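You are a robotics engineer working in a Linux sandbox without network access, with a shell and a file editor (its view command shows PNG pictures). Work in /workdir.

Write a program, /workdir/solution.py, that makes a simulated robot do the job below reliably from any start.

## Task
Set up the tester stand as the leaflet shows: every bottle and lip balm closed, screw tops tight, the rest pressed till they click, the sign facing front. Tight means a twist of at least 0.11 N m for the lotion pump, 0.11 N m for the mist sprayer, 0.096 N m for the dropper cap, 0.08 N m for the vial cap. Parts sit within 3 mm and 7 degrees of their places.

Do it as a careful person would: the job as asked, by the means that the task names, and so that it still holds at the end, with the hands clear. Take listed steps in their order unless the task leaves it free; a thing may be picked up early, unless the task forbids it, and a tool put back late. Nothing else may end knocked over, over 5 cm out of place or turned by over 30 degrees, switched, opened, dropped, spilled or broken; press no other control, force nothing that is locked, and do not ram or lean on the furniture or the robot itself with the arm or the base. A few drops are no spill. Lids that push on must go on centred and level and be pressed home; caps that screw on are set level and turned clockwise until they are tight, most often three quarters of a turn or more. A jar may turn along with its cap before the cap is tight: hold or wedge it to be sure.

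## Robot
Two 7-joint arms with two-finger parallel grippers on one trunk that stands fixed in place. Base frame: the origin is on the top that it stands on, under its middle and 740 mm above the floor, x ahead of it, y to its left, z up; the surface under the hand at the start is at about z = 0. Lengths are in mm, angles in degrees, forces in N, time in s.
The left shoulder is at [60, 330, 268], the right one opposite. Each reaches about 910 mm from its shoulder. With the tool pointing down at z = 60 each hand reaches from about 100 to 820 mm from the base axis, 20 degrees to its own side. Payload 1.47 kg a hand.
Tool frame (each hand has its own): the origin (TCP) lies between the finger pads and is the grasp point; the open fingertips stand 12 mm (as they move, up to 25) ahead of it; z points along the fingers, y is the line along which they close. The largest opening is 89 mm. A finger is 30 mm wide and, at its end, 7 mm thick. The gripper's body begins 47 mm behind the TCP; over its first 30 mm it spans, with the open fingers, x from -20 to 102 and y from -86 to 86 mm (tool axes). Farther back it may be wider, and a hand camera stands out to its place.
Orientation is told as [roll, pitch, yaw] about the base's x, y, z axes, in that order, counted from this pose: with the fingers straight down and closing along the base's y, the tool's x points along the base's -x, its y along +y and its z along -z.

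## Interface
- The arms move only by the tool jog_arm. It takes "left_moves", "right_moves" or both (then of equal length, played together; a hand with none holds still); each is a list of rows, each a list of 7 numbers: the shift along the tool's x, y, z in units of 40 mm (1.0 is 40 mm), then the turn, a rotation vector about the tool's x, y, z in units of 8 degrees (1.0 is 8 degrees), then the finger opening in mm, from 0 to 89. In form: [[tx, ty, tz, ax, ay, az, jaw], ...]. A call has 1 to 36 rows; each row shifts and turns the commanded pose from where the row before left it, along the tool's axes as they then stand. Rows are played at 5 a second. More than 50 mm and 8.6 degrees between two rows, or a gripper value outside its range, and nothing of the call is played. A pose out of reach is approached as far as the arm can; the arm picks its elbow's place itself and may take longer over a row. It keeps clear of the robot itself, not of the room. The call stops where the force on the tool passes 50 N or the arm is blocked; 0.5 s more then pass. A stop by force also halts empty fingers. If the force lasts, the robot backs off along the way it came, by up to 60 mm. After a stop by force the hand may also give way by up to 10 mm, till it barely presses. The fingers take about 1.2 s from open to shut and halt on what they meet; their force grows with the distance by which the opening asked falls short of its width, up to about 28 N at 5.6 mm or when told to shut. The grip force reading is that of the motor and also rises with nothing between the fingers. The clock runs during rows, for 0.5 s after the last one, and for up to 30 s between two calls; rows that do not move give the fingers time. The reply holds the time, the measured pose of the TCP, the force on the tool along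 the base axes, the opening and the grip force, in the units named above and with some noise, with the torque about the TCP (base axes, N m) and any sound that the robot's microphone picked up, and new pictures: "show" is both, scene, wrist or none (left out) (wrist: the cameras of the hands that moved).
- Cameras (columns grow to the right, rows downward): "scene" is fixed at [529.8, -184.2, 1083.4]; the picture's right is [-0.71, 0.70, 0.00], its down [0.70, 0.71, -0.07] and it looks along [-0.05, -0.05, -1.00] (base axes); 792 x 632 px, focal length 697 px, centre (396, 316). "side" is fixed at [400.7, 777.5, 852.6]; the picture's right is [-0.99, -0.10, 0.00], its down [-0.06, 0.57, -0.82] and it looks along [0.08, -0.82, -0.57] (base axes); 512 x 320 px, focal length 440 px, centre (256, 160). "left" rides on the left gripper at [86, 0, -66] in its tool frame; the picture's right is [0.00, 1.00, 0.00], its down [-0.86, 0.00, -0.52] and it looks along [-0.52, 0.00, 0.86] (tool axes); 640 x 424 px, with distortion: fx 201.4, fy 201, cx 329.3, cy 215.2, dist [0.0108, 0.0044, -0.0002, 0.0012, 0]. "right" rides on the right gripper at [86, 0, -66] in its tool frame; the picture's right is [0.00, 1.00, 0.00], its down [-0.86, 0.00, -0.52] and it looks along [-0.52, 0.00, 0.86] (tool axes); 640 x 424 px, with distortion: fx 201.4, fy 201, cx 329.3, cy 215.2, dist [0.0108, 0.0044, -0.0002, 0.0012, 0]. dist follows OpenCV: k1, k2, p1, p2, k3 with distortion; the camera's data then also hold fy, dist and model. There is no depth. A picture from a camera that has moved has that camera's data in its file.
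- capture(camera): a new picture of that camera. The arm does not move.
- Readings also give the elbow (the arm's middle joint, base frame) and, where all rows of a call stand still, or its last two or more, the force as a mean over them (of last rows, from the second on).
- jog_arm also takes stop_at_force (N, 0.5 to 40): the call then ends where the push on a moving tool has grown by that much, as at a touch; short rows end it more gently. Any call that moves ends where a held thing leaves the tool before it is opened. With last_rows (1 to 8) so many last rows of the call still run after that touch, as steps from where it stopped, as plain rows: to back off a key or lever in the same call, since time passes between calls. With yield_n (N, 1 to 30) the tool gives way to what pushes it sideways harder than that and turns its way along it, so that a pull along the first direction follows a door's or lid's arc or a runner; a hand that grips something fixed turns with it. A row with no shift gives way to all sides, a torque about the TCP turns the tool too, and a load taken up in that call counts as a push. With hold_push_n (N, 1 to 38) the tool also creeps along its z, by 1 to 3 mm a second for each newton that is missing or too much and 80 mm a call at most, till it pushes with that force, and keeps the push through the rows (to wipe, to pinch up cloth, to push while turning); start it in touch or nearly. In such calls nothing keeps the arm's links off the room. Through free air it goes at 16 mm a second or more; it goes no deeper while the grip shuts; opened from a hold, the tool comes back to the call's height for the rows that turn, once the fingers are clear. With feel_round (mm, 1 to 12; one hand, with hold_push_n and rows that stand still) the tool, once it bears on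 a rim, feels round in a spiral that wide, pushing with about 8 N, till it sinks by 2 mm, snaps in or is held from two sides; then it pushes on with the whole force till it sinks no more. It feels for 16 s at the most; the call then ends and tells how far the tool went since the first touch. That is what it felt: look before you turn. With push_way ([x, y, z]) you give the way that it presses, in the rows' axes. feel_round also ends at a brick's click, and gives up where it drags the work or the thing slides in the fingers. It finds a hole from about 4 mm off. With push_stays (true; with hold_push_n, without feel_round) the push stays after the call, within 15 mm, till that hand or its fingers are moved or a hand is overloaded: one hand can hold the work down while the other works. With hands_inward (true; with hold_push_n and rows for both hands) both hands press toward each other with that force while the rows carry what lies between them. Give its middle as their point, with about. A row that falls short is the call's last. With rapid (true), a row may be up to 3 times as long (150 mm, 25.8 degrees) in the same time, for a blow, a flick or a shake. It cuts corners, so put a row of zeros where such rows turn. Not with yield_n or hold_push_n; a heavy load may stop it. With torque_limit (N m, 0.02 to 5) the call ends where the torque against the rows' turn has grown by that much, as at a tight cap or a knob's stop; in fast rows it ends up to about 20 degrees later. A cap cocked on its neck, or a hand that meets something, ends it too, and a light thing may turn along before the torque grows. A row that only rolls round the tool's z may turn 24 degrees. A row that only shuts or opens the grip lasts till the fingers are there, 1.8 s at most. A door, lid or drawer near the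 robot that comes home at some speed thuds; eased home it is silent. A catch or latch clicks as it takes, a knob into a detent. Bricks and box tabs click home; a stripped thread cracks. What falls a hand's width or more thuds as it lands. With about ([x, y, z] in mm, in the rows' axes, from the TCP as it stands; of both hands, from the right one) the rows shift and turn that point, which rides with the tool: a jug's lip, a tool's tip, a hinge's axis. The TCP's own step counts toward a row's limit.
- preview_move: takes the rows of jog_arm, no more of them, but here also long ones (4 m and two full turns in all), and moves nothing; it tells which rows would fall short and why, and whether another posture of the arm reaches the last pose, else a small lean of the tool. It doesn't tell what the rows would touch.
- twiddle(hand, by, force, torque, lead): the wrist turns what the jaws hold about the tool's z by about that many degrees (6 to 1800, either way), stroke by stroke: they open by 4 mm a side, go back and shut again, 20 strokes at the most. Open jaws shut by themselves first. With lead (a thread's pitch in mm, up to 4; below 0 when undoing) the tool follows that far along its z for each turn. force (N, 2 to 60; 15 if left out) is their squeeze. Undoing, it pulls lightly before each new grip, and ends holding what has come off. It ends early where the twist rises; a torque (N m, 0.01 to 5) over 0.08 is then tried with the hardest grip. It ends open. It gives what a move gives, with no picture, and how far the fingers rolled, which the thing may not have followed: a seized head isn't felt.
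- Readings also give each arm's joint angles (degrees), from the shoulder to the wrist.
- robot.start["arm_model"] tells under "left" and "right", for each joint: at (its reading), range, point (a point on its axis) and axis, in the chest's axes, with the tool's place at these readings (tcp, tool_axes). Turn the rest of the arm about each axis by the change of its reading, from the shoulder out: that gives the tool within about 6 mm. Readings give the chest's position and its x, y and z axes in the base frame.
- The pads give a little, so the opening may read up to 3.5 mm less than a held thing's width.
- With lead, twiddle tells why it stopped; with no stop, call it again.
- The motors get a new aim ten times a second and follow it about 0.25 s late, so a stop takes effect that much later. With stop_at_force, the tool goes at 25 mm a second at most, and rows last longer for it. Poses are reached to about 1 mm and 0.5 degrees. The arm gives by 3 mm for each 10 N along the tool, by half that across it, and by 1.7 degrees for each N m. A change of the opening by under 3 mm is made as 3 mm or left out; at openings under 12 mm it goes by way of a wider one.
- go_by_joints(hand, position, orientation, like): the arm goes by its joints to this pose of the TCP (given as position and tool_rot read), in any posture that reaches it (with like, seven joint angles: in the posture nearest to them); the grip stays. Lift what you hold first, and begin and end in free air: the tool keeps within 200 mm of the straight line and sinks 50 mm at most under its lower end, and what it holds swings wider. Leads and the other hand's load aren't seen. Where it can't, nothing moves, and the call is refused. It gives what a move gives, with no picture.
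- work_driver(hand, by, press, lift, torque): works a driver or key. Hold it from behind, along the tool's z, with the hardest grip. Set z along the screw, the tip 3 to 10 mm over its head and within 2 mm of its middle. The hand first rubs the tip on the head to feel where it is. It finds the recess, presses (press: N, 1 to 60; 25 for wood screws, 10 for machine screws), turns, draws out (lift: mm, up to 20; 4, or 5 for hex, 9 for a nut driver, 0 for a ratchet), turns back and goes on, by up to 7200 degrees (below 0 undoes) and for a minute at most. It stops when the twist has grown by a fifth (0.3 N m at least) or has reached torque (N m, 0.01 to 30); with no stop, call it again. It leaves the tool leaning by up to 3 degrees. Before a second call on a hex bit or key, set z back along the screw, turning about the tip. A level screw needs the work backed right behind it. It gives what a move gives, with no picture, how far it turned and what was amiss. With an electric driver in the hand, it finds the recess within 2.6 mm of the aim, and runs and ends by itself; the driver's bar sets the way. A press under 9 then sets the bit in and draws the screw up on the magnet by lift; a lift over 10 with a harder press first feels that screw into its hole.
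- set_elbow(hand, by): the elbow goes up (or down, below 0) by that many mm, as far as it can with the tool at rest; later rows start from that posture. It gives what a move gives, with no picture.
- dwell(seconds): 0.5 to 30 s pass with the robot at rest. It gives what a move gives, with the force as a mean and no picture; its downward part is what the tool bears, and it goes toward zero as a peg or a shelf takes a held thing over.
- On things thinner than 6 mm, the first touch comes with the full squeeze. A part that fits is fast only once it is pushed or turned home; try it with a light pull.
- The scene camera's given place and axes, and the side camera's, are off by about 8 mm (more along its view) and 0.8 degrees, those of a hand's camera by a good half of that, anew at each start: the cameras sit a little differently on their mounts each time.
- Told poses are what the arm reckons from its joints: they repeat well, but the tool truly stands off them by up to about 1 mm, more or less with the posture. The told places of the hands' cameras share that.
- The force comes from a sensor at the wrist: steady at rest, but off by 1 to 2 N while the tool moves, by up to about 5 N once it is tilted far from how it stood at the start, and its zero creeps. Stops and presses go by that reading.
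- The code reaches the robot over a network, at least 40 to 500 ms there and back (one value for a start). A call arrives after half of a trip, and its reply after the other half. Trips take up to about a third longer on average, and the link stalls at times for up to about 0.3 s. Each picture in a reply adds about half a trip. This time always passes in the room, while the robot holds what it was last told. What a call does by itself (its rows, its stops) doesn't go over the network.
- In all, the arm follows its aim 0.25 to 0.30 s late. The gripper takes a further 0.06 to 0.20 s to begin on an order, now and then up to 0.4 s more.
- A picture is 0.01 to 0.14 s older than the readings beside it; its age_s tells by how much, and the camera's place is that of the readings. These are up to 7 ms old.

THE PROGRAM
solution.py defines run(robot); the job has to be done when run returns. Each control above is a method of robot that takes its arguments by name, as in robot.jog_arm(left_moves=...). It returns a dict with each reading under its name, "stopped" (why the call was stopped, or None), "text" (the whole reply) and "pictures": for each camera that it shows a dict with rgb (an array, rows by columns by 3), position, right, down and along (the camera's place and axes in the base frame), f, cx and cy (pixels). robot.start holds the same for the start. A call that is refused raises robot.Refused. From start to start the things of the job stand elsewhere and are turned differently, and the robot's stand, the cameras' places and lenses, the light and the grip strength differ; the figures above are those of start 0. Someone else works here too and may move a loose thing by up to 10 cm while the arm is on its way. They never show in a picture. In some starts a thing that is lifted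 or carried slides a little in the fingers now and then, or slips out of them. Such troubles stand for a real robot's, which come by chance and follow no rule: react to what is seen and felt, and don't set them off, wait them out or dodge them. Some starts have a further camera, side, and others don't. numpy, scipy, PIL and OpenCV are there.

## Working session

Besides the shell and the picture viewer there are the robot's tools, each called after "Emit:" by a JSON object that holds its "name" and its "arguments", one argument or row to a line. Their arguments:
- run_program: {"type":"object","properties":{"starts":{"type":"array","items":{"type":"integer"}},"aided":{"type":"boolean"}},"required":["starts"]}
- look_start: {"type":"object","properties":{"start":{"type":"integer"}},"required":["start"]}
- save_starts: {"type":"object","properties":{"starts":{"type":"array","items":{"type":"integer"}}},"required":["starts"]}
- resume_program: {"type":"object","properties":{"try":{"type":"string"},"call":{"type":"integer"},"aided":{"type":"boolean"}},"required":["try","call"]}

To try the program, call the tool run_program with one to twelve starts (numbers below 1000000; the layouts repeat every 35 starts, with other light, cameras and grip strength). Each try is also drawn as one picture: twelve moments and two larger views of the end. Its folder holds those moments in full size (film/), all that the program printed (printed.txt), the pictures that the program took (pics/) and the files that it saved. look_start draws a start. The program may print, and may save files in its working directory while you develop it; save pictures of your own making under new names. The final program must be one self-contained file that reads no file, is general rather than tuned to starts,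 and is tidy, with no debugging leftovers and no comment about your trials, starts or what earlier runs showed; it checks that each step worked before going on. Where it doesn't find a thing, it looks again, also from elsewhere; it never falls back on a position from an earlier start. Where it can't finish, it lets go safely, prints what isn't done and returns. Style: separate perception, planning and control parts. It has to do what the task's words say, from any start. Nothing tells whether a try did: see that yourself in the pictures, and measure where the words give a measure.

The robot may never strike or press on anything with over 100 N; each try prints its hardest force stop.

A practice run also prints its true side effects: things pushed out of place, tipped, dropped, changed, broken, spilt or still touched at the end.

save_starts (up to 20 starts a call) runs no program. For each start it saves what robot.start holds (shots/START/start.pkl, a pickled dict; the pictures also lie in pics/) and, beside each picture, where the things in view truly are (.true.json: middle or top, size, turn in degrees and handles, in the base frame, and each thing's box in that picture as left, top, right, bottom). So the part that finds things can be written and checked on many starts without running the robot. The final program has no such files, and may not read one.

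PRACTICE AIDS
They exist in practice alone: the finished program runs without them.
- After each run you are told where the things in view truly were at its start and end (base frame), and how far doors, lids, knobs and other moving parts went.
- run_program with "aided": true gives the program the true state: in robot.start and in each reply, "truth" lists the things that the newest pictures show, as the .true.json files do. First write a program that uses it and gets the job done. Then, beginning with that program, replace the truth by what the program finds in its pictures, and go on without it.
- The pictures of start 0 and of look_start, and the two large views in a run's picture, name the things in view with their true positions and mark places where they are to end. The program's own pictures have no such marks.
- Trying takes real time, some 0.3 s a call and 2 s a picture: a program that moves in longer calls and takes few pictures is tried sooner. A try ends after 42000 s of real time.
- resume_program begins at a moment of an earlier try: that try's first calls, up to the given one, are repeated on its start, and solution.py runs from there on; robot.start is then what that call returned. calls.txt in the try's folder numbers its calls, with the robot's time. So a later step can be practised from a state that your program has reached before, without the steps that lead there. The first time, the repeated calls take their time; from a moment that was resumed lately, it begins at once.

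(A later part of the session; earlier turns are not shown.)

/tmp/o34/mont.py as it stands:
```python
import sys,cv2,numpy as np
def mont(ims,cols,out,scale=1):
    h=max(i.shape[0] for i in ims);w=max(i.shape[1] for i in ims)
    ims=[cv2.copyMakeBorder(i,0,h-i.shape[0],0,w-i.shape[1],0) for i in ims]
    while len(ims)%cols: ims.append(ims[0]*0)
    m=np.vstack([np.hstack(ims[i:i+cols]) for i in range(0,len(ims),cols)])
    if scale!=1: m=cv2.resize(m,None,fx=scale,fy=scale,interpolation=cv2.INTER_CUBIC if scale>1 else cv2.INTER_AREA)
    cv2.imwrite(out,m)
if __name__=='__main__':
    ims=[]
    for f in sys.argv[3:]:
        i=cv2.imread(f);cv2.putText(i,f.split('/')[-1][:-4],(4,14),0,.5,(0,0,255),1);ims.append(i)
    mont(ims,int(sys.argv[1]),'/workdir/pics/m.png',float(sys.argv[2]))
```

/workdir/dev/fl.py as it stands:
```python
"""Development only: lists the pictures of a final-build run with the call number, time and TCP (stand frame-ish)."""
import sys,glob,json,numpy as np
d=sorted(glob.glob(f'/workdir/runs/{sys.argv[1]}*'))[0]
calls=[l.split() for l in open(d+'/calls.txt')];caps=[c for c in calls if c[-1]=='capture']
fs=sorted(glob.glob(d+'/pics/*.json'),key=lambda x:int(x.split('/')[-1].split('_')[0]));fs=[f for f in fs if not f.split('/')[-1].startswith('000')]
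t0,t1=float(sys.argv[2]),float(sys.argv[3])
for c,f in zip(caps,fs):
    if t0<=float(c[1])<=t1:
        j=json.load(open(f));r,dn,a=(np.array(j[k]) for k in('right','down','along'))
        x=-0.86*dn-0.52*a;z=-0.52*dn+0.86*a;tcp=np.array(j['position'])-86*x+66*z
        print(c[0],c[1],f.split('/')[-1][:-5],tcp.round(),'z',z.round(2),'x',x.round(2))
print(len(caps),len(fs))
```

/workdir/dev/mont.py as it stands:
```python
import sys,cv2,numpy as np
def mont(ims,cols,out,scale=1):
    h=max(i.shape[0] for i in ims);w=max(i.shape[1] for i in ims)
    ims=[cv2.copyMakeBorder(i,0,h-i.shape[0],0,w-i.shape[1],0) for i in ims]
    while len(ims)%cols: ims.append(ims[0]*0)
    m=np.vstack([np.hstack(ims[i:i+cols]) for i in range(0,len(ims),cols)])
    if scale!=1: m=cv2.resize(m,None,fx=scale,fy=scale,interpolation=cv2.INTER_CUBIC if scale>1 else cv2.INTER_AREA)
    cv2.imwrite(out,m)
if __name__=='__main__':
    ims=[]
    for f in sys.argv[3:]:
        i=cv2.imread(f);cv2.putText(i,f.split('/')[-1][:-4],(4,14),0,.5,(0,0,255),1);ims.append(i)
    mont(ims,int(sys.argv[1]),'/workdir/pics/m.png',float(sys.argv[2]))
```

View /workdir/pics/m.png

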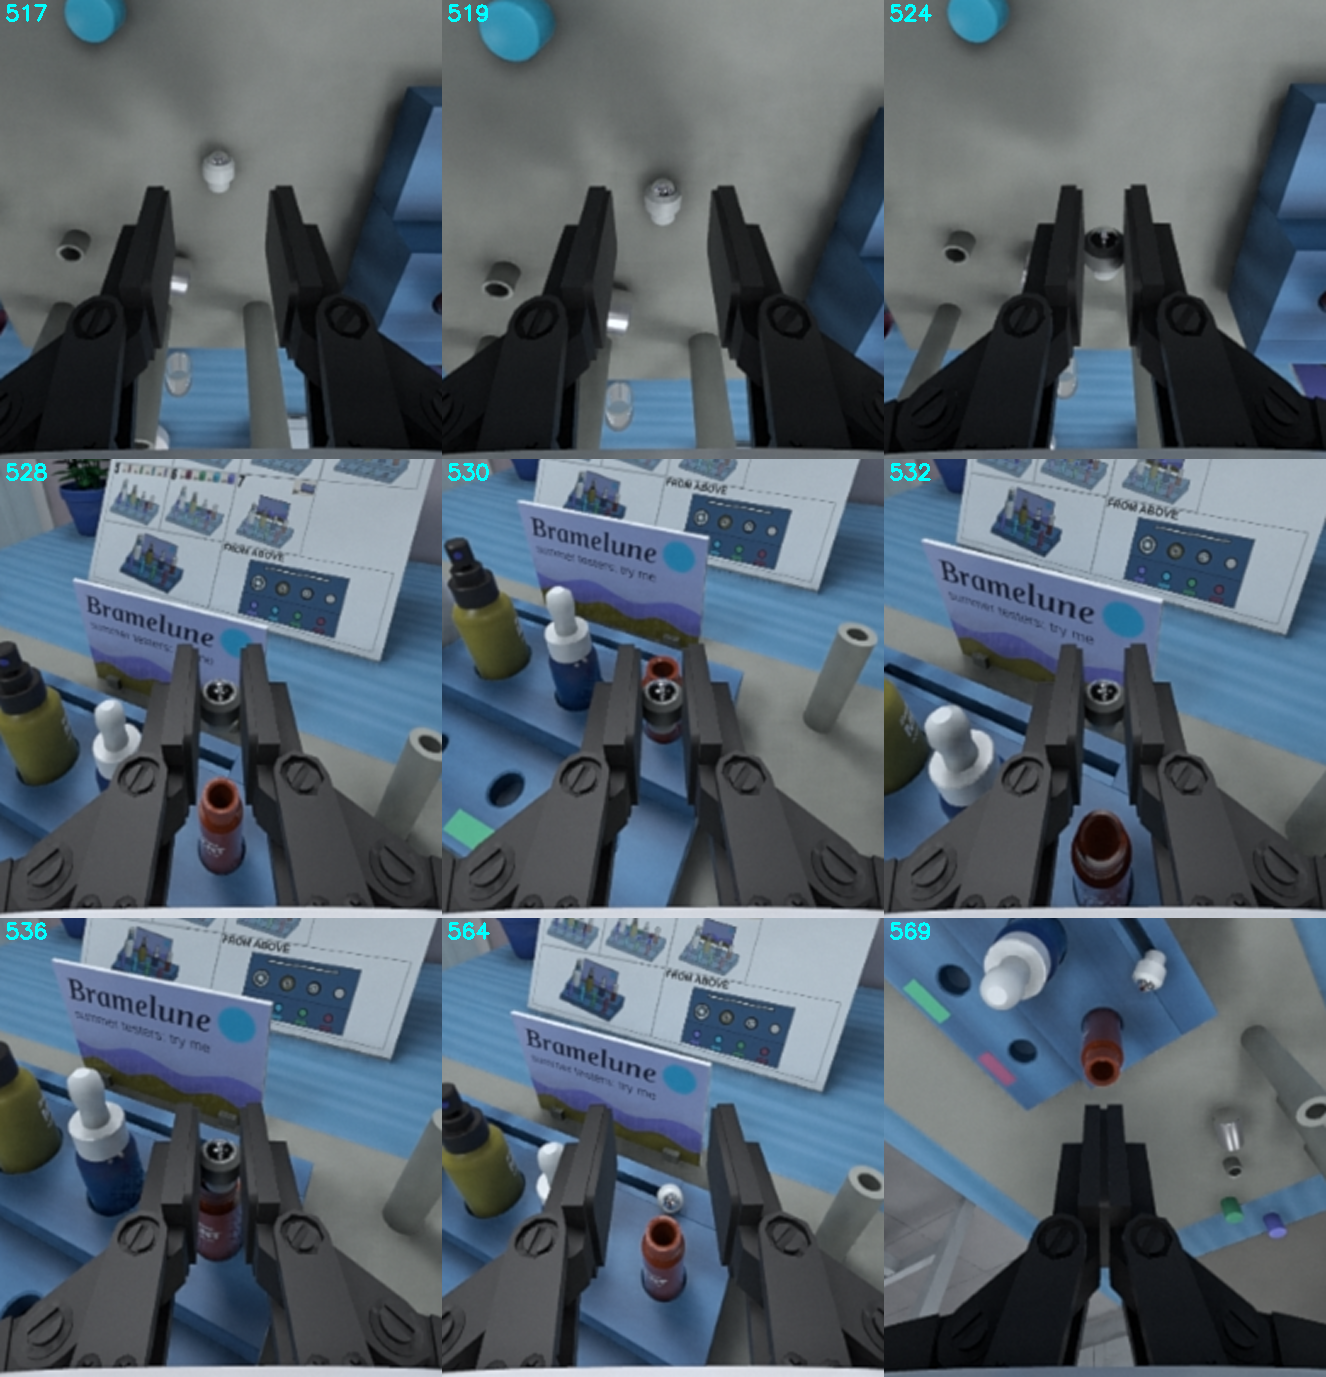

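```bash
cd /workdir/dev; python fl.py 038_start55 0 2200 | awk '{gsub(/[][]/," ");print}' | awk '($4>200&&$4<400&&$5<-150&&$5>-350&&$6<140)' | awk '$2>900' | head -50
```

```text
528 925.2 580_right   256. -232.   94.  z  -0.66 -0.18 -0.74  x  -0.71 -0.19  0.68 
531 928.2 583_right   213. -196.   67.  z  -0.18 -0.66 -0.74  x  -0.19 -0.71  0.68 
533 930.2 585_right   210. -209.   77.  z  -0.13 -0.5  -0.86  x  -0.22 -0.83  0.52 
539 945.8 591_right   201. -246.   58.  z  -0.37 -0.34 -0.87  x   0.63  0.6  -0.5  
544 951.7 597_right   201. -247.   81.  z  -0.36 -0.35 -0.87  x   0.64  0.59 -0.5  
548 956.2 601_right   347. -177.   88.  z  -0.36 -0.35 -0.87  x   0.62  0.62 -0.5  
555 967.6 608_right   347. -180.   82.  z  -0.02 -0.08 -1.    x   0.26  0.97 -0.09 
558 971.8 611_right   364. -181.   81.  z  -0.12  0.03 -1.    x  -0.96  0.26  0.12 
563 981.1 616_right   353. -161.   80.  z  -0.03 -0.12 -1.    x  -0.26 -0.96  0.12 
566 986.2 619_right   341. -182.   87.  z   0.06  0.06 -1.    x  -0.72 -0.69 -0.09 
568 987.9 621_right   340. -182.   66.  z   0.07  0.07 -1.    x  -0.7  -0.71 -0.09 
573 993.9 626_right   340. -183.   88.  z   0.07  0.06 -1.    x  -0.7  -0.72 -0.09 
604 1037.1 658_right   343. -215.   59.  z  -0.48 -0.48 -0.74  x  -0.52 -0.52  0.68 
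606 1038.3 660_right   344. -215.   60.  z  -0.48 -0.48 -0.74  x  -0.52 -0.52  0.68 
608 1039.6 662_right   349. -210.   48.  z  -0.58 -0.59 -0.58  x  -0.41 -0.41  0.82 
617 1068.8 672_right   304. -247.   64.  z   0.14 -0.1  -0.99  x  -0.79  0.6  -0.17 
626 1082.8 681_right   334. -263.   74.  z  -0.29  0.17 -0.95  x  -0.82  0.47  0.33 
631 1088.7 686_right   344. -214.   57.  z  -0.49 -0.48 -0.74  x  -0.52 -0.52  0.68 
633 1090.1 688_right   337. -199.   47.  z  -0.41 -0.71 -0.58  x  -0.29 -0.5   0.82 
642 1121.7 698_right   305. -248.   65.  z   0.14 -0.1  -0.99  x   0.79 -0.6   0.17 
652 1136.6 708_right   333. -264.   74.  z  -0.28  0.17 -0.95  x  -0.82  0.47  0.33 
656 1141.7 712_right   343. -215.   57.  z  -0.48 -0.49 -0.74  x  -0.52 -0.52  0.68 
658 1143.0 714_right   349. -210.   46.  z  -0.58 -0.58 -0.58  x  -0.41 -0.41  0.82 
667 1174.8 724_right   303. -246.   65.  z   0.14 -0.11 -0.99  x  -0.79  0.6  -0.17 
676 1188.5 733_right   333. -262.   74.  z  -0.28  0.16 -0.95  x  -0.82  0.47  0.32 
680 1193.2 737_right   343. -214.   57.  z  -0.49 -0.48 -0.73  x  -0.52 -0.52  0.69 
682 1194.5 739_right   348. -209.   47.  z  -0.58 -0.58 -0.58  x  -0.41 -0.41  0.82 
691 1226.3 748_right   302. -247.   65.  z   0.13 -0.11 -0.99  x   0.78 -0.61  0.17 
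701 1241.3 759_right   333. -264.   74.  z  -0.28  0.16 -0.95  x  -0.82  0.48  0.32 
705 1246.2 763_right   345. -215.   58.  z  -0.48 -0.48 -0.74  x  -0.52 -0.52  0.68 
707 1247.6 765_right   336. -201.   46.  z  -0.41 -0.72 -0.58  x  -0.29 -0.5   0.82 
715 1283.2 773_right   307. -250.   66.  z   0.2  -0.16 -0.97  x  -0.77  0.59 -0.26 
726 1301.3 784_right   334. -262.   74.  z  -0.28  0.16 -0.95  x  -0.82  0.48  0.33 
730 1306.5 789_right   343. -268.   86.  z  -0.45  0.26 -0.86  x  -0.75  0.43  0.52 
734 1312.2 793_right   349. -208.   46.  z  -0.58 -0.58 -0.58  x  -0.41 -0.41  0.82 
742 1344.1 801_right   306. -250.   65.  z   0.21 -0.16 -0.97  x   0.77 -0.59  0.26 
750 1355.3 809_right   328. -266.   74.  z  -0.28  0.16 -0.95  x  -0.82  0.48  0.32 
756 1362.6 815_right   338. -218.   58.  z  -0.49 -0.48 -0.74  x  -0.52 -0.52  0.68 
759 1365.1 818_right   343. -212.   46.  z  -0.58 -0.58 -0.58  x  -0.4  -0.41  0.82 
768 1395.4 828_right   304. -249.   64.  z   0.13 -0.11 -0.99  x   0.78 -0.61  0.17 
775 1405.6 835_right   342. -214.   47.  z  -0.58 -0.58 -0.58  x  -0.41 -0.41  0.82 
779 1410.3 839_right   328. -261.   74.  z  -0.32  0.08 -0.95  x  -0.92  0.25  0.33 
781 1411.4 841_right   329. -261.   74.  z  -0.32  0.09 -0.95  x  -0.92  0.25  0.33 
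791 1444.3 851_right   301. -245.   65.  z   0.07 -0.06 -1.    x   0.79 -0.61  0.09 
1148 2003.0 1215_right   311. -278.   72.  z  -0.23 -0.23 -0.95  x  -0.67 -0.67  0.32 
1150 2004.9 1217_right   329. -261.   73.  z  -0.49 -0.48 -0.73  x  -0.52 -0.52  0.69 
1152 2006.1 1219_right   328. -261.   72.  z  -0.49 -0.48 -0.73  x  -0.52 -0.52  0.69 
1159 2021.8 1226_right   292. -300.   66.  z  -0.11  0.64 -0.77  x   0.14 -0.76 -0.65 
```

```bash
cd /workdir/dev; python - <<'EOF'
import cv2,glob
from mont import mont
d='/workdir/runs/038_start55/pics/'
ims=[]
for n in (658,672,698,773):
    im=cv2.imread(d+f'{n}_right.png');im=im[80:420,130:530];im=cv2.resize(im,None,fx=1.5,fy=1.5,interpolation=cv2.INTER_CUBIC);cv2.putText(im,str(n),(5,20),0,0.7,(255,255,0),2);ims.append(im)
mont(ims,2,'/workdir/pics/m.png',1)
EOF
sed -n '1,120p' src/e_planning.py
```

```text
from d4_judge import *
# ======================================================================================================================
# PLANNING: free space
# ======================================================================================================================


class Room:
    """Height maps of all that a hand or an arm must stay clear of, grown by several margins."""

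    CELL, CORNER, SHAPE = 2.0, np.array([-420.0, -1080.0]), (760, 1080)
    MARGINS = (1.5, 3.0, 5.0, 8.0, 12.0)
    FINGER_COST = np.array([np.inf, 9.0, 4.0, 1.0, 0.3, 0.0])        # by the number of margins that are kept
    BODY_COST = np.array([np.inf, np.inf, 12.0, 4.0, 1.0, 0.0])
    CLOSING_COST = np.array([np.inf, 12.0, 0.0])
    COARSE, ARM_MARGINS = 4, (62.0, 76.0, 95.0)
    ARM_COST = np.array([np.inf, 6.0, 1.5, 0.0])
    NOTHING = -200.0

    def __init__(self, world, parts, others, blanket=NOTHING, handled=""):
        """parts: (name, pose) of the things to keep clear of; others: balls of the arm that stands still;
        blanket: a height to keep above everywhere; handled: a part that the open fingers may come close to."""
        self.world, self.others = world, others
        self.options = {}                        # the free ways to have a grip, as far as they have been worked out
        furniture, ground = self.furniture(world)
        heights = np.maximum(furniture, np.float32(blanket))
        for name, pose in parts:
            if name not in beneath(handled):
                self.paint(heights, carry(pose, KINDS[name].skin(1.6)))
        self.beside = [heights.flatten(), self.grown(heights, self.MARGINS[0], self.CELL).ravel()]
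        for name, pose in parts:
            if name in beneath(handled):
                self.paint(heights, carry(pose, KINDS[name].skin(1.6, 3.0 * (name == handled))))
        coarse = cv2.dilate(heights, np.ones((self.COARSE,) * 2), anchor=(0, 0))[::self.COARSE, ::self.COARSE]
        coarse = np.maximum(coarse, MAT_TOP)
        self.arm_maps = [self.grown(coarse, margin, self.CELL * self.COARSE).ravel() for margin in self.ARM_MARGINS]
        for side in (-1, 1):
            self.paint(heights, lathe([(330, 66)], 1.6) + SHOULDER * [1, side, 0])
        self.maps = [np.maximum(self.grown(heights, margin, self.CELL), ground).ravel() for margin in self.MARGINS]

    _furniture = {}

    @classmethod
    def furniture(cls, world):
        """The heights of what stands fixed, and those down to which a finger may come on the mat and on the bench."""
        key = np.round(world.stand, 1).tobytes(), np.asarray(world.leaflet, float).tobytes()
        if key not in cls._furniture:
            cells = cls.CORNER + cls.CELL * (np.indices(cls.SHAPE, np.float32).transpose(1, 2, 0) + 0.5)
            heights = np.full(cls.SHAPE, cls.NOTHING, np.float32)
            heights[(cells - world.stand[:2, 3]) @ world.stand[:2, 1] > WALL] = 2000
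            for radius, top in TRUNK:
                heights[np.linalg.norm(cells, axis=2) < radius] = top
            ends = (-STAND_HALF_LENGTH, STAND_HALF_LENGTH)
            cls.paint(heights, carry(world.stand, sheet(*ends, -STAND_HALF_DEPTH, STAND_STEP, LOW_TOP, 1.4)))
            cls.paint(heights, carry(world.stand, sheet(*ends, STAND_STEP, STAND_HALF_DEPTH, HIGH_TOP, 1.4)))
            for x, y, radius, _, top in POSTS:
                cls.paint(heights, carry(world.stand, lathe([(top, radius)], 1.4) + [x, y, 0]))
            board = sheet(-LEAFLET_WIDTH / 2 - 5, LEAFLET_WIDTH / 2 + 5, -5, LEAFLET_HEIGHT + 60, 8, 1.4)
            board = board @ turn(0, LEAFLET_SLOPE).T
            board[:, 2] = np.minimum(board[:, 2], LEAFLET_HEIGHT * np.sin(np.radians(LEAFLET_SLOPE)) + 10)
            if world.leaflet is not None:
                cls.paint(heights, carry(world.leaflet, board))
            on_mat = outside((cells - world.stand[:2, 3]) @ world.stand[:2, :2], MAT) < 2
            cls._furniture = {key: (heights, np.float32(world.stand[2, 3] + MAT_TOP * on_mat + 0.5))}
        return cls._furniture[key]

    @classmethod
    def cells(cls, points, coarse=1):
        rows, columns = cls.SHAPE[0] // coarse, cls.SHAPE[1] // coarse
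        i = ((points[..., 0] - np.float32(cls.CORNER[0])) / (cls.CELL * coarse)).astype(np.int32).clip(0, rows - 1)
        j = ((points[..., 1] - np.float32(cls.CORNER[1])) / (cls.CELL * coarse)).astype(np.int32).clip(0, columns - 1)
        return i * columns + j

    @classmethod
    def paint(cls, heights, points):
        np.maximum.at(heights.ravel(), cls.cells(points), points[:, 2].astype(np.float32))

    @staticmethod
    def grown(heights, margin, cell):
        layers = []
        for across, above in ((1.0, 0.55), (0.75, 1.0)):
            radius = across * margin / cell
            grid = np.arange(-int(radius + 0.3), int(radius + 0.3) + 1)
            disc = (np.hypot(*np.meshgrid(grid, grid)) <= radius + 0.3).astype(np.uint8)
            layers.append(cv2.dilate(heights, disc) + np.float32(above * margin))
        return np.maximum(*layers)

    def kept(self, points, maps, coarse=1):
        """For each set of points, how many of the margins all of them keep."""
        cells, heights = self.cells(points, coarse), points[..., 2]
        count, doubtful = np.full(len(points), len(maps)), np.arange(len(points))
        for layer in maps[::-1]:
            doubtful = doubtful[(heights[doubtful] < layer[cells[doubtful]]).any(1)]
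            count[doubtful] -= 1
        return count

    def top_near(self, point):
        """The height of the highest thing within a hand's width of a point."""
        return self.arm_maps[0][self.cells(point, self.COARSE)] - self.ARM_MARGINS[0]

    def hand_cost(self, poses, opening):
        """How tight the hand stands at each of these poses; infinite where it would touch."""
        fingers, body = hand_points(opening)
        poses = poses.astype(np.float32)
        cost = self.FINGER_COST[self.kept(carry(poses, fingers), self.maps)]
        free = np.flatnonzero(np.isfinite(cost))
        points = carry(poses[free], body)
        cost[free] += self.BODY_COST[self.kept(points, self.maps)]
        cost[free[points[..., 2].min(1, initial=np.inf) < self.world.stand[2, 3] + MAT_TOP + 7]] = np.inf
        return cost

    def closing_cost(self, poses, width):
        """For each pose, how likely the fingers are to catch a neighbour of the handled part as they close on it."""
        points = carry(poses.astype(np.float32), np.vstack(hand_points(round(width))))
        return self.CLOSING_COST[self.kept(points, self.beside)]

    def fits(self, pose, opening):
        return np.isfinite(self.hand_cost(pose[None], opening)[0])

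    def arm_cost(self, arm, joints):
        """How awkward each posture is; infinite where the arm would touch the room, itself or the other arm."""
```

View /workdir/pics/m.png

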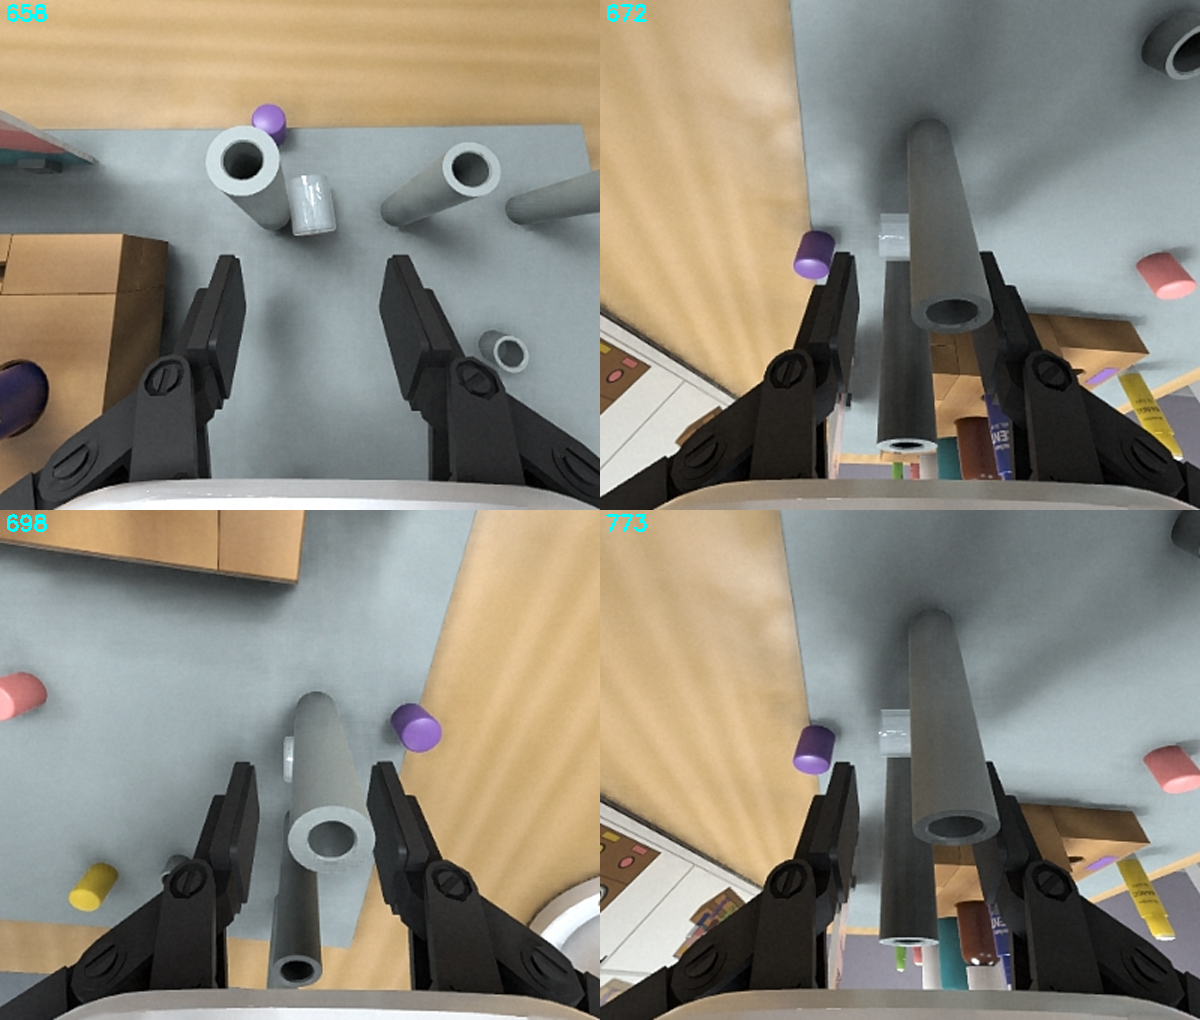

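```bash
cd /workdir/dev; sed -n '612,628p' ../runs/038_start55/calls.txt | tr '\n' ';'; echo; sed -n '1,62p' src/b_robot.py; grep -n "in_vain" src/*.py
```

```text
612 1061.5 s go_by_joints;613 1063.4 s go_by_joints;614 1064.5 s go_by_joints;615 1064.7 s capture;616 1068.7 s jog_arm;617 1068.8 s capture;618 1070.6 s jog_arm;619 1072.0 s jog_arm;620 1073.5 s jog_arm;621 1074.8 s jog_arm;622 1077.1 s go_by_joints;623 1079.1 s go_by_joints;624 1080.9 s go_by_joints;625 1082.7 s go_by_joints;626 1082.8 s capture;627 1083.7 s jog_arm;628 1085.4 s go_by_joints;
from a_geometry import *
# ======================================================================================================================
# MODELS: the robot
# ======================================================================================================================

PAD_HALF_WIDTH, PAD_LENGTH, PAD_CORNER = 16.0, 42.0, 3.0
WIDEST = 89.0
SHOULDER = np.array([60.0, 330.0, 268.0])
TRUNK = ((95.0, 200.0), (50.0, 2000.0))           # radius and top of its foot and of its pole
CAMERA_PLACE = np.array([86.0, 0.0, -66.0])
CAMERA_TILT = 31.0                               # tool tilt at which the hand's camera looks straight down


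def fingertip(opening):
    """How far the fingertips stand ahead of the TCP."""
    return np.sqrt(55.0 ** 2 - (opening / 2 - 9) ** 2) - 30


@lru_cache(maxsize=None)
def hand_points(opening):
    """Points on the fingers, and on the rest of the hand, in the tool frame."""
    tip, inner = fingertip(opening), opening / 2
    root, knuckle_y, knuckle_z = tip - PAD_LENGTH, 53 + 0.42 * opening, tip - 68 - 0.15 * opening
    edge, flat = PAD_HALF_WIDTH, PAD_HALF_WIDTH - PAD_CORNER
    finger = np.vstack([box(-edge, edge, inner, inner + 7, root, tip - PAD_CORNER, 7),
                        sheet(-flat, flat, inner, inner + 7, tip, 4),
                        box(-8, 8, inner + 7, inner + 13, root, tip - 8, 7)])
    link = np.vstack([block((-14, 14, inner + 1, inner + 14, root), (-14, 14, 30, knuckle_y - 9, knuckle_z + 9), 10),
                      block((-8, 8, 45, knuckle_y, knuckle_z), (-8, 8, 45, 53, knuckle_z - 25), 10)])
    body = np.vstack([block((-21, 21, -50, 50, -47), (-38, 38, -53, 53, -135), 14),
                      box(-58, -30, -18, 18, -128, -79, 12),
                      block((93, 97, -21, 21, -61), (75, 117, -21, 21, -92), 10),
                      box(75, 80, -21, 21, -80, -72, 10),
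                      block((80, 90, -10, 10, -90), (36, 46, -10, 10, -120), 14),
                      lathe([(-200, 46), (-135, 46)], 20)])
    return np.vstack([finger, finger * [1, -1, 1]]), np.vstack([link, link * [1, -1, 1], body])


class Arm:
    """Kinematics of one arm. Joint angles may come in batches."""

    LOW = np.array([-175.0, -116, -175, -3, -175, -95, -175])
    HIGH = np.array([175.0, 118, 175, 181, 175, 178, 175])
    UPPER, FORE, HAND = np.array([[52.5, 0, 293], [-77.5, 0, 342.5], [-76, 0, 247]])
    FLIP = np.diag([-1.0, -1.0, 1.0])
    ELBOW_BALL, WRIST_BALL, HAND_BALL = 6, 16, 20                  # where these begin in the string of balls

    def __init__(self, side):
        self.side = side
        self.sign = 1 if side == "right" else -1
        self.shoulder = SHOULDER * [1, -self.sign, 1]
        self.refused = []                        # postures that the robot would not go to
        self.in_vain = []                        # tool poses at which a grip has failed

    def chain(self, joints):
        """Axes of the seven links, then the places of elbow, wrist and TCP."""
        links = []
        for i in range(7):
            step = turn(1, joints[..., i]) if i % 2 else turn(2, self.sign * joints[..., i])
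            links.append(links[-1] @ step if links else step)
        elbow = self.shoulder + links[2] @ self.UPPER
        wrist = elbow + links[3] @ self.FORE
src/b_robot.py:53:        self.in_vain = []                        # tool poses at which a grip has failed
src/e_planning.py:284:    cost += sum(10.0 for pose in arm.in_vain if max(apart(pose, low)) < 25) + np.where(kept, 0, np.inf)
src/h_skills.py:51:                hand.arm.in_vain.append(low)
src/h_skills.py:76:            hand.arm.in_vain.append(low)
```

```bash
cd /workdir/dev; sed -n '236,290p;345,690p' src/e_planning.py
```

```text
def way_up(arm, room, start, opening, load, least):
    """How far the tool should go straight up to be well clear of everything, as far as the arm can follow."""
    pose, rise = arm.tool(start), 0.0
    while rise < least or rise < 300 and not room.roomy(shifted(pose, UP * rise)[None], opening, load)[0]:
        track, kept = arm.follow(start[None], shifted(pose, UP * (rise + 15))[None])
        start = track[0, -1]
        if not kept[0] or arm.slack(start) < 2 or rise >= 30 and np.isinf(room.arm_cost(arm, start[None])[0]):
            break
        rise += 15
    return rise


@dataclass
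class Stroke:
    """A working pose, and the pose straight above from which the hand comes down to it."""

    low: np.ndarray
    high: np.ndarray
    joints: np.ndarray                           # the posture at the high pose
    opening: float
    cost: float


def travel_cost(joints, start):
    change = np.abs(joints - start)
    return 0.012 * change[..., :4].max(-1) + 0.006 * change[..., 4:].max(-1)


def stroke_to(arm, room, low, opening, start, load=NO_LOAD, turn_by=0.0):
    """The best way down to a pose, or None. With turn_by, the tool must also be able to turn that far there."""
    joints = arm.postures(low)
    cost = room.arm_cost(arm, joints) + travel_cost(joints, start) if len(joints) else np.zeros(0)
    best = np.argsort(cost)[:14]
    joints = joints[best[np.isfinite(cost[best])]]
    if not len(joints):
        return None
    points = carry(low, np.vstack([hand_points(opening)[0], load]))
    rises = max(room.top_near(low[:3, 3]) + 22 - points[:, 2].min(), 50) + np.arange(0, 61, 20)
    rise = rises[room.roomy(shifted(low, UP * rises[:, None]), opening, load).argmax()]
    high = shifted(low, UP * rise)
    track, kept = arm.follow(joints, between(low, high, int(rise / 30) + 1))
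    tried = np.concatenate([joints[:, None], track], 1)
    if turn_by:
        more, also = arm.follow(joints, low @ upright(np.zeros(3), steps(0, turn_by, 10)[1:]))
        tried, kept = np.concatenate([tried, more], 1), kept & also
    cost = room.arm_cost(arm, tried.reshape(-1, 7)).reshape(len(joints), -1).max(1) + travel_cost(track[:, -1], start)
    cost += sum(10.0 for pose in arm.in_vain if max(apart(pose, low)) < 25) + np.where(kept, 0, np.inf)
    best = cost.argmin()
    return Stroke(low, high, track[best, -1], opening, cost[best]) if np.isfinite(cost[best]) else None


def plan_view(arm, room, start, opening, points, sight, distance, screens):
    """The best posture from which the hand's camera sees the points, from about that direction and distance."""
TILT_RANGE = (-60.0, 100.0)
GAPS = ((9.0, 0.0), (6.0, 0.5), (4.0, 2.0))      # room between each open finger and the part, and its cost
CANTS = (0.0, 12.0, -12.0, 24.0, -24.0)          # by how much the jaws may be out of level, about a lying part's axis


@dataclass
class Transfer:
    """How one hand takes a part and sets it down."""

    hold: np.ndarray                             # the part's pose in the tool frame
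    span: float                                  # its width between the fingers
    pick: Stroke
    place: Stroke
    cost: float


def holding(lean, foot):
    """A part's pose in the tool frame; lean is the tool's tilt while the part is upright."""
    return make_pose(tool_axes(0.0, lean).swapaxes(-1, -2), foot)


@lru_cache(maxsize=None)
def grip_table(kind):
    """All grips on a part's band: lean, the foot's place in the tool frame, and a cost for a short or skewed hold."""
    lean, across, behind = (a.ravel() for a in np.meshgrid(np.arange(-175.0, 181, 5), np.arange(-15.0, 16, 1.5),
                                                           np.arange(-3.0, 30, 1.5)))
    tip, axis = fingertip(kind.width), holding(lean, np.zeros(3))[:, :3, 2]
    foot = np.c_[across, 0 * across, tip - behind] - axis * kind.middle
    levels = steps(*kind.band, 1.0)
    line = foot[:, None] + axis[:, None] * levels[:, None]
    inside = np.minimum(PAD_HALF_WIDTH - np.abs(line[..., 0]), np.minimum(tip - line[..., 2],
                                                                          line[..., 2] - tip + PAD_LENGTH))
    contact = np.clip(inside / 4, 0, 1).sum(1) / min(len(levels), 18)
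    cost = 12 * np.clip(1 - contact, 0, 1) ** 1.5 + 0.04 * np.abs(across) + 0.02 * np.abs(behind - 12)
    stouter = kind.skin(2.0)[kind.skin(2.0)[:, 1] > kind.width / 2 + 0.5]
    x, _, z = carry(holding(lean, foot), stouter[::len(stouter) // 150 + 1]).transpose(2, 0, 1)
    good = (contact > 0.3) & ((np.abs(x) > PAD_HALF_WIDTH + 2) | (z > tip + 2)).all(1)
    return lean[good], foot[good], cost[good]


def ways_to_face(kind, pose):
    """The headings from which level jaws can close on a part, each with how far the part leans that way."""
    slant = angle_between(pose[:3, 2], UP)
    if kind.length:
        return azimuth(pose[:3, 0]) + np.array([0.0, 180.0]), np.zeros(2)
    if slant < 8 or slant > 172:
        return np.arange(0.0, 360, 10), np.full(36, 180.0 * (slant > 90))
    return azimuth(pose[:3, 2]) + np.array([0.0, 180.0]), np.array([slant, -slant])


def tool_at(kind, pose, lean, foot, heading, slant):
    """The tool pose that holds a part, which is at pose, with the given grip."""
    axes = tool_axes(heading, lean - slant)
    middle = kind.middle
    in_tool = foot + holding(lean, foot)[..., :3, 2] * middle
    return make_pose(axes, carry(pose, UP * middle) - (axes @ in_tool[..., None])[..., 0])


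def pad_bottom(poses, opening):
    """The height of the finger pads' lowest point."""
    x, y, z = PAD_HALF_WIDTH - PAD_CORNER, opening / 2 + 6, fingertip(opening) - PAD_CORNER
    corners = [(i * x, j * y, z - back) for i in (-1, 1) for j in (-1, 1) for back in (0, 36)]
    return carry(poses, corners)[..., 2].min(-1) - PAD_CORNER


def usable_grips(kind, stations, variety):
    """The few best grips for each lean that keep the fingers above the given heights at each (pose, height)."""
    lean, foot, cost = grip_table(kind)
    for pose, lowest in stations:
        fits = np.full(len(lean), np.inf)
        for slant in set(ways_to_face(kind, pose)[1]):
            tilt = wrap(lean - slant)
            spare = pad_bottom(tool_at(kind, pose, lean, foot, 0.0, slant), kind.width) - lowest
            able = (tilt >= TILT_RANGE[0]) & (tilt <= TILT_RANGE[1]) & (spare >= 0)
            fits = np.where(able, np.minimum(fits, 0.02 * np.abs(tilt) + 0.5 * np.clip(2 - spare, 0, 2)), fits)
        lean, foot, cost = (a[np.isfinite(fits)] for a in (lean, foot, cost + fits))
    chosen = []
    for value in np.unique(lean):
        left = np.flatnonzero(lean == value)
        for _ in range(variety):
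            if len(left):
                chosen.append(left[cost[left].argmin()])
                left = left[np.linalg.norm(foot[left] - foot[chosen[-1]], axis=1) > 5]
    return [(lean[i], foot[i], cost[i]) for i in sorted(chosen, key=lambda i: cost[i])]


def hand_options(room, kind, pose, lean, foot):
    """(cost, tool pose, opening) for each free way to have this grip on a part at pose, the best first."""
    key = kind, pose.tobytes(), lean, foot.tobytes()
    if key in room.options:
        return room.options[key]
    heading, slant = ways_to_face(kind, pose)
    tilt = wrap(lean - slant)
    able = (tilt >= TILT_RANGE[0]) & (tilt <= TILT_RANGE[1])
    level, options = tool_at(kind, pose, lean, foot, heading[able], slant[able]), []
    openings = [round(kind.width + 2 * gap) for gap, _ in GAPS]
    for cant in CANTS if is_lying(pose) else CANTS[:1]:
        poses = pose @ upright(np.zeros(3), cant) @ np.linalg.inv(pose) @ level
        cost = np.array([room.hand_cost(poses, opening) + extra for opening, (_, extra) in zip(openings, GAPS)])
        free = np.flatnonzero(np.isfinite(cost).any(0))
        cost[:, free] += room.closing_cost(poses[free], kind.width)
        if cant:
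            lowest = [np.minimum(pad_bottom(poses, opening), pad_bottom(poses, kind.width)) for opening in openings]
            cost += np.where(np.array(lowest) > floor_at(room.world, kind, pose), 0.2 * abs(cant), np.inf)
        options += [(cost[g, i], poses[i], openings[g]) for i, g in enumerate(cost.argmin(0)) if cost[g, i] < np.inf]
        if not cant and len(options) == len(level) and all(option[0] < 3 for option in options):
            break
    return room.options.setdefault(key, sorted(options, key=lambda option: option[0]))


def best_stroke(arm, room, options, start, limit=np.inf, **more):
    """The cheapest stroke to one of the options, if it costs less than limit."""
    best = None
    for cost, pose, opening in options:
        if cost >= limit - 0.3:
            break
        stroke = stroke_to(arm, room, pose, opening, start, **more)
        if stroke and stroke.cost + cost < limit:
            best = replace(stroke, cost=stroke.cost + cost)
            limit = best.cost
    return best


def floor_at(world, kind, pose):
    """How low the fingers may come beside a loose part."""
    return world.ground(carry(pose, UP * kind.middle)) + 1.2


def faces_alike(kind, pose, target):
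    return not kind.length or pose[:3, 0] @ target[:3, 0] > 0


def plan_transfer(arm, room, kind, start, source, target, lowest, variety=3):
    """The best way to take a part from source to target, where the fingers may come down to the height lowest."""
    best, stations = None, [(source, floor_at(room.world, kind, source)), (target, lowest)]
    for lean, foot, cost in usable_grips(kind, stations, variety):
        limit = (best.cost - 1.0 if best else np.inf) - cost
        if limit < 2:
            break
        picks = hand_options(room, kind, source, lean, foot)
        places = hand_options(room, kind, target, lean, foot) if picks and picks[0][0] < limit else []
        load = carry(holding(lean, foot), kind.skin(8))
        pick = places and best_stroke(arm, room, picks, start, limit - places[0][0], load=load)
        if pick:
            hold = np.linalg.inv(pick.low) @ source
            facing = [option for option in places if faces_alike(kind, option[1] @ hold, target)]
            place = best_stroke(arm, room, facing, pick.joints, limit - pick.cost, load=load)
            if place:
                best = Transfer(hold, kind.width, pick, place, cost + pick.cost + place.cost)
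    return best


@dataclass(frozen=True)
class StandIn:
    """What a loose part is taken for when it is only moved: itself, itself with another band, or an upright block."""

    kind: Kind
    shape: Kind
    cost: float = 0.0
    askew: float = 0.0                           # the angle from the part's axis to the sides of the block
    VARIETY = 6

    def pose(self, pose):
        if self.shape.length == self.kind.length:
            return pose
        foot = carry(pose, UP * self.kind.height / 2) - UP * self.shape.height / 2
        return upright(foot, azimuth(pose[:3, 2]) + self.askew)

    def is_free(self, room, pose):
        """Whether there is room for the hand to grip it at all."""
        shape, pose = self.shape, self.pose(pose)
        return any(hand_options(room, shape, pose, lean, foot)
                   for lean, foot, _ in usable_grips(shape, [(pose, floor_at(room.world, shape, pose))], self.VARIETY))

    def plan(self, arm, room, start, source, target):
        """The best way to move it from source to target. Only with its own band can it be stood up."""
        if self.cost and not is_lying(target):
            return None
        ends = self.pose(source), self.pose(target)
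        floor = floor_at(room.world, self.shape, ends[1])
        transfer = plan_transfer(arm, room, self.shape, start, *ends, floor, self.VARIETY)
        return transfer and replace(transfer, hold=np.linalg.inv(transfer.pick.low) @ source)


@lru_cache(maxsize=None)
def stand_ins(kind):
    """The stand-ins for a lying part, the best first."""
    found, stoutest = [StandIn(kind, kind)], 2 * max(radius for _, radius in kind.profile)
    for (z0, r0), (z1, r1) in zip(kind.profile, kind.profile[1:]):
        cuts = np.linspace(z0, z1, int((z1 - z0) / 24) + 2).tolist()
        found += [StandIn(kind, replace(kind, band=band), 3.0 if r0 > 4 else 7.0) for band in zip(cuts, cuts[1:])
                  if z1 - z0 > 7 and abs(r1 - r0) < 0.7 and abs(np.mean(band) - kind.middle) > 9]
    for askew in range(15, 180, 15) if kind.short else [90] * (kind.height < 70):
        length, width = 2 * np.abs((kind.skin(2.0)[:, [2, 1]] - [kind.height / 2, 0]) @ turn(2, askew)[:2, :2]).max(0)
        shape = replace(kind, profile=((0, width / 2), (stoutest, width / 2)), length=length,
                        band=(0.25 * stoutest, 0.75 * stoutest))
        found.append(StandIn(kind, shape, 3.0 + 0.15 * abs((askew + 45) % 90 - 45), askew))
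    return sorted(found, key=lambda stand_in: stand_in.cost)


def plan_placing(arm, room, kind, start, hold, target, lowest):
    """The best way down to a target with a part that is already held."""
    lean = np.degrees(np.arctan2(hold[0, 2], -hold[2, 2]))
    options = [(cost, pose, opening) for cost, pose, opening in hand_options(room, kind, target, lean, hold[:3, 3])
               if pad_bottom(pose, kind.width) > lowest and faces_alike(kind, pose @ hold, target)]
    return best_stroke(arm, room, options, start, load=carry(hold, kind.skin(8)))


def resting_place(world, name):
    """Where a part comes to rest when it is set in place, before it is screwed or pressed home."""
    return shifted(world.home(name), UP * KINDS[name].travel)


def entry_depth(kind):
    """How far a part goes down from where its foot is level with the top of what takes it, till it rests."""
    if kind.on:
        return KINDS[kind.on].home[2] + KINDS[kind.on].height - kind.home[2] - kind.travel
    return (HIGH_TOP if kind.home[1] > STAND_STEP else LOW_TOP) - kind.home[2]


def engagement(kind):
    """The last part of that way, on which a close fit is needed."""
    return min(entry_depth(kind) - next((z for z, radius in kind.profile if radius > 4.7), 0), 12.0)


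def plan_setting(arm, room, name, start, source):
    target = resting_place(room.world, name)
    return plan_transfer(arm, room, KINDS[name], start, source, target, target[2, 3] + KINDS[name].reach)


def tool_for(low, hold, target, keep_heading):
    """The tool pose nearest to low that brings a held part to target."""
    if keep_heading:
        return target @ np.linalg.inv(hold)
    axis = (low @ hold)[:3, 2]
    swing = unit(np.cross(axis, target[:3, 2])) * np.radians(angle_between(axis, target[:3, 2]))
    axes = Rotation.from_rotvec(swing).as_matrix() @ low[:3, :3]
    return make_pose(axes, target[:3, 3] - axes @ hold[:3, 3])


# ======================================================================================================================
# PLANNING: screwing, pressing, and moving parts to where they can be taken
# ======================================================================================================================


def pointing_down(fingertips, opening):
    """Tool poses, one for each 10 degrees of heading clockwise, that put the fingertips at a point."""
    return make_pose(tool_axes(np.arange(0.0, -360, -10), 0.0), fingertips + UP * fingertip(opening))


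def plan_turning(arm, room, kind, pose, start):
    """A stroke down to a screw top, and the angle by which the hand is free to turn it in one go."""
    opening = round(kind.width + 9)
    poses = pointing_down(carry(pose, UP * max(kind.band[0] + 3, kind.band[1] - 18)), kind.width)
    cost = room.hand_cost(shifted(poses, -UP * min(kind.travel, 2.0)), opening)
    for arc in (180, 120, 90, 60, 40):
        worst = np.max([np.roll(cost, -k) for k in range(arc // 10 + 1)], 0)
        options = [(worst[i], poses[i], opening) for i in np.argsort(worst) if worst[i] < (9 if arc > 60 else 30)]
        stroke = best_stroke(arm, room, options, start, turn_by=arc)
        if stroke:
            return stroke, arc
    raise Trouble(f"there is no room to turn the {kind.name}")


def stroke_to_any(arm, room, poses, cost, opening, start, purpose):
    """The cheapest stroke to one of the poses."""
    options = [(cost[i], poses[i], opening) for i in np.argsort(cost) if np.isfinite(cost[i])]
    stroke = best_stroke(arm, room, options, start)
    if not stroke:
        raise Trouble(f"there is no room to {purpose}")
    return stroke


def plan_pressing(arm, room, kind, pose, start):
    """A stroke that ends with the shut fingertips on a part's top."""
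    poses = pointing_down(carry(pose, UP * kind.height), 0)
    cost = room.hand_cost(shifted(poses, -UP * kind.travel), 0)
    return stroke_to_any(arm, room, poses, cost, 0, start, f"press the {kind.name}")


def plan_straightening(arm, room, start):
    """A stroke that puts the fingers round the top of the leaning sign, evenly on both sides of its slot."""
    home, opening = room.world.home("sign"), round(2 * sign_lean(room.world) + 15)
    across, heading = (a.ravel() for a in np.meshgrid(steps(-60, 60, 15), azimuth(home[:3, 0]) + np.array([0, 180])))
    poses = make_pose(tool_axes(heading, 0.0), carry(home, np.outer(across, [1, 0, 0]) + UP * KINDS["sign"].height))
    cost = room.hand_cost(poses, opening) + 0.02 * np.abs(across)
    return stroke_to_any(arm, room, poses, cost, opening, start, "straighten the sign")


def room_to_roll(world, name):
    """How far a part that lies on the mat can roll, to the side where that is less, before it drops off the edge."""
    pose, middle, distances = world.parts[name], world.middle(name), steps(0, 100, 2.0)
    way = unit(np.cross(UP, pose[:3, 2])) * distances[:, None]
    off = np.minimum(world.ground(middle + way), world.ground(middle - way)) < world.ground(middle) - 1
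    return distances[off].min(initial=np.inf) if is_lying(pose) else np.inf


def free_spots(world, name, near):
    """Points on the mat with room around them, the roomiest and nearest first."""
    spots = carry(world.stand, sheet(*(MAT + np.array([42, -42, 42, -42])), MAT_TOP, 15))
    stand = sheet(-STAND_HALF_LENGTH, STAND_HALF_LENGTH, -STAND_HALF_DEPTH, STAND_HALF_DEPTH, 0, 12)
    posts = [ring(radius, 0, 6) + [x, y, 0] for x, y, radius, *_ in POSTS]
    things = np.vstack([carry(world.stand, np.vstack([stand, *posts])),
                        *[carry(pose, KINDS[other].skin(12)) for other, pose in world.others(name)]])
    room = np.linalg.norm(spots[:, None, :2] - things[:, :2], axis=2).min(1)
    merit = np.minimum(room, 70) - 0.04 * np.linalg.norm(spots - near, axis=1)
    chosen = []
    for i in np.argsort(-merit):
        if room[i] > 30 and all(np.linalg.norm(spots[i] - other) > 60 for other in chosen):
            chosen.append(spots[i])
    return chosen, things


def ways_to_leave(world, name, spot, things):
    """How a part can be left at a spot: pairs of the pose in which it is let go and that in which it then rests.

    It is left upright if it can stand, or lying clear of other things. A cap that stands upside down is too small to be
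    turned onto its side in one grip; it is let go at a slant from which it sinks there.
    """
    kind, radius = KINDS[name], max(r for _, r in KINDS[name].profile)
    ways = [(upright(spot),) * 2] if kind.profile[0][1] > 8 else []
    slant = 25.0 * (kind.height < 20 and name in world.parts and world.parts[name][2, 2] < -0.95)
    for axis in direction(azimuth(world.stand[:3, 0]) + np.arange(0.0, 360, 45)):
        pose = along(spot + UP * radius - axis * kind.middle, axis)
        skin, slanted = carry(pose, kind.skin(12)), along(pose[:3, 3], direction(azimuth(axis), -slant))
        if nearest(skin[:, :2], things[:, :2]) > 15 and world.ground(skin).min() > spot[2] - 1:
            ways.append((shifted(slanted, UP * kind.height * np.sin(np.radians(slant))), pose))
    return ways


def best_leaving(world, name, near, plan, cost_onward, limit=np.inf):
    """The best plan(pose) that leaves a part at a free spot on the mat, and that pose; None if none is within limit.

    cost_onward(pose) gives the cost of going on from there; it is counted in the plan's cost.
    """
    best = None
    spots, things = free_spots(world, name, near)
    for spot in spots[:7]:
        for pose, resting in ways_to_leave(world, name, spot, things):
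            found = plan(pose)
            cost = found.cost + cost_onward(resting) if found and found.cost < limit - 4 else np.inf
            if cost < limit:
                best, limit = (replace(found, cost=cost), pose), cost
        if best and limit < 22:
            break
    return best
```

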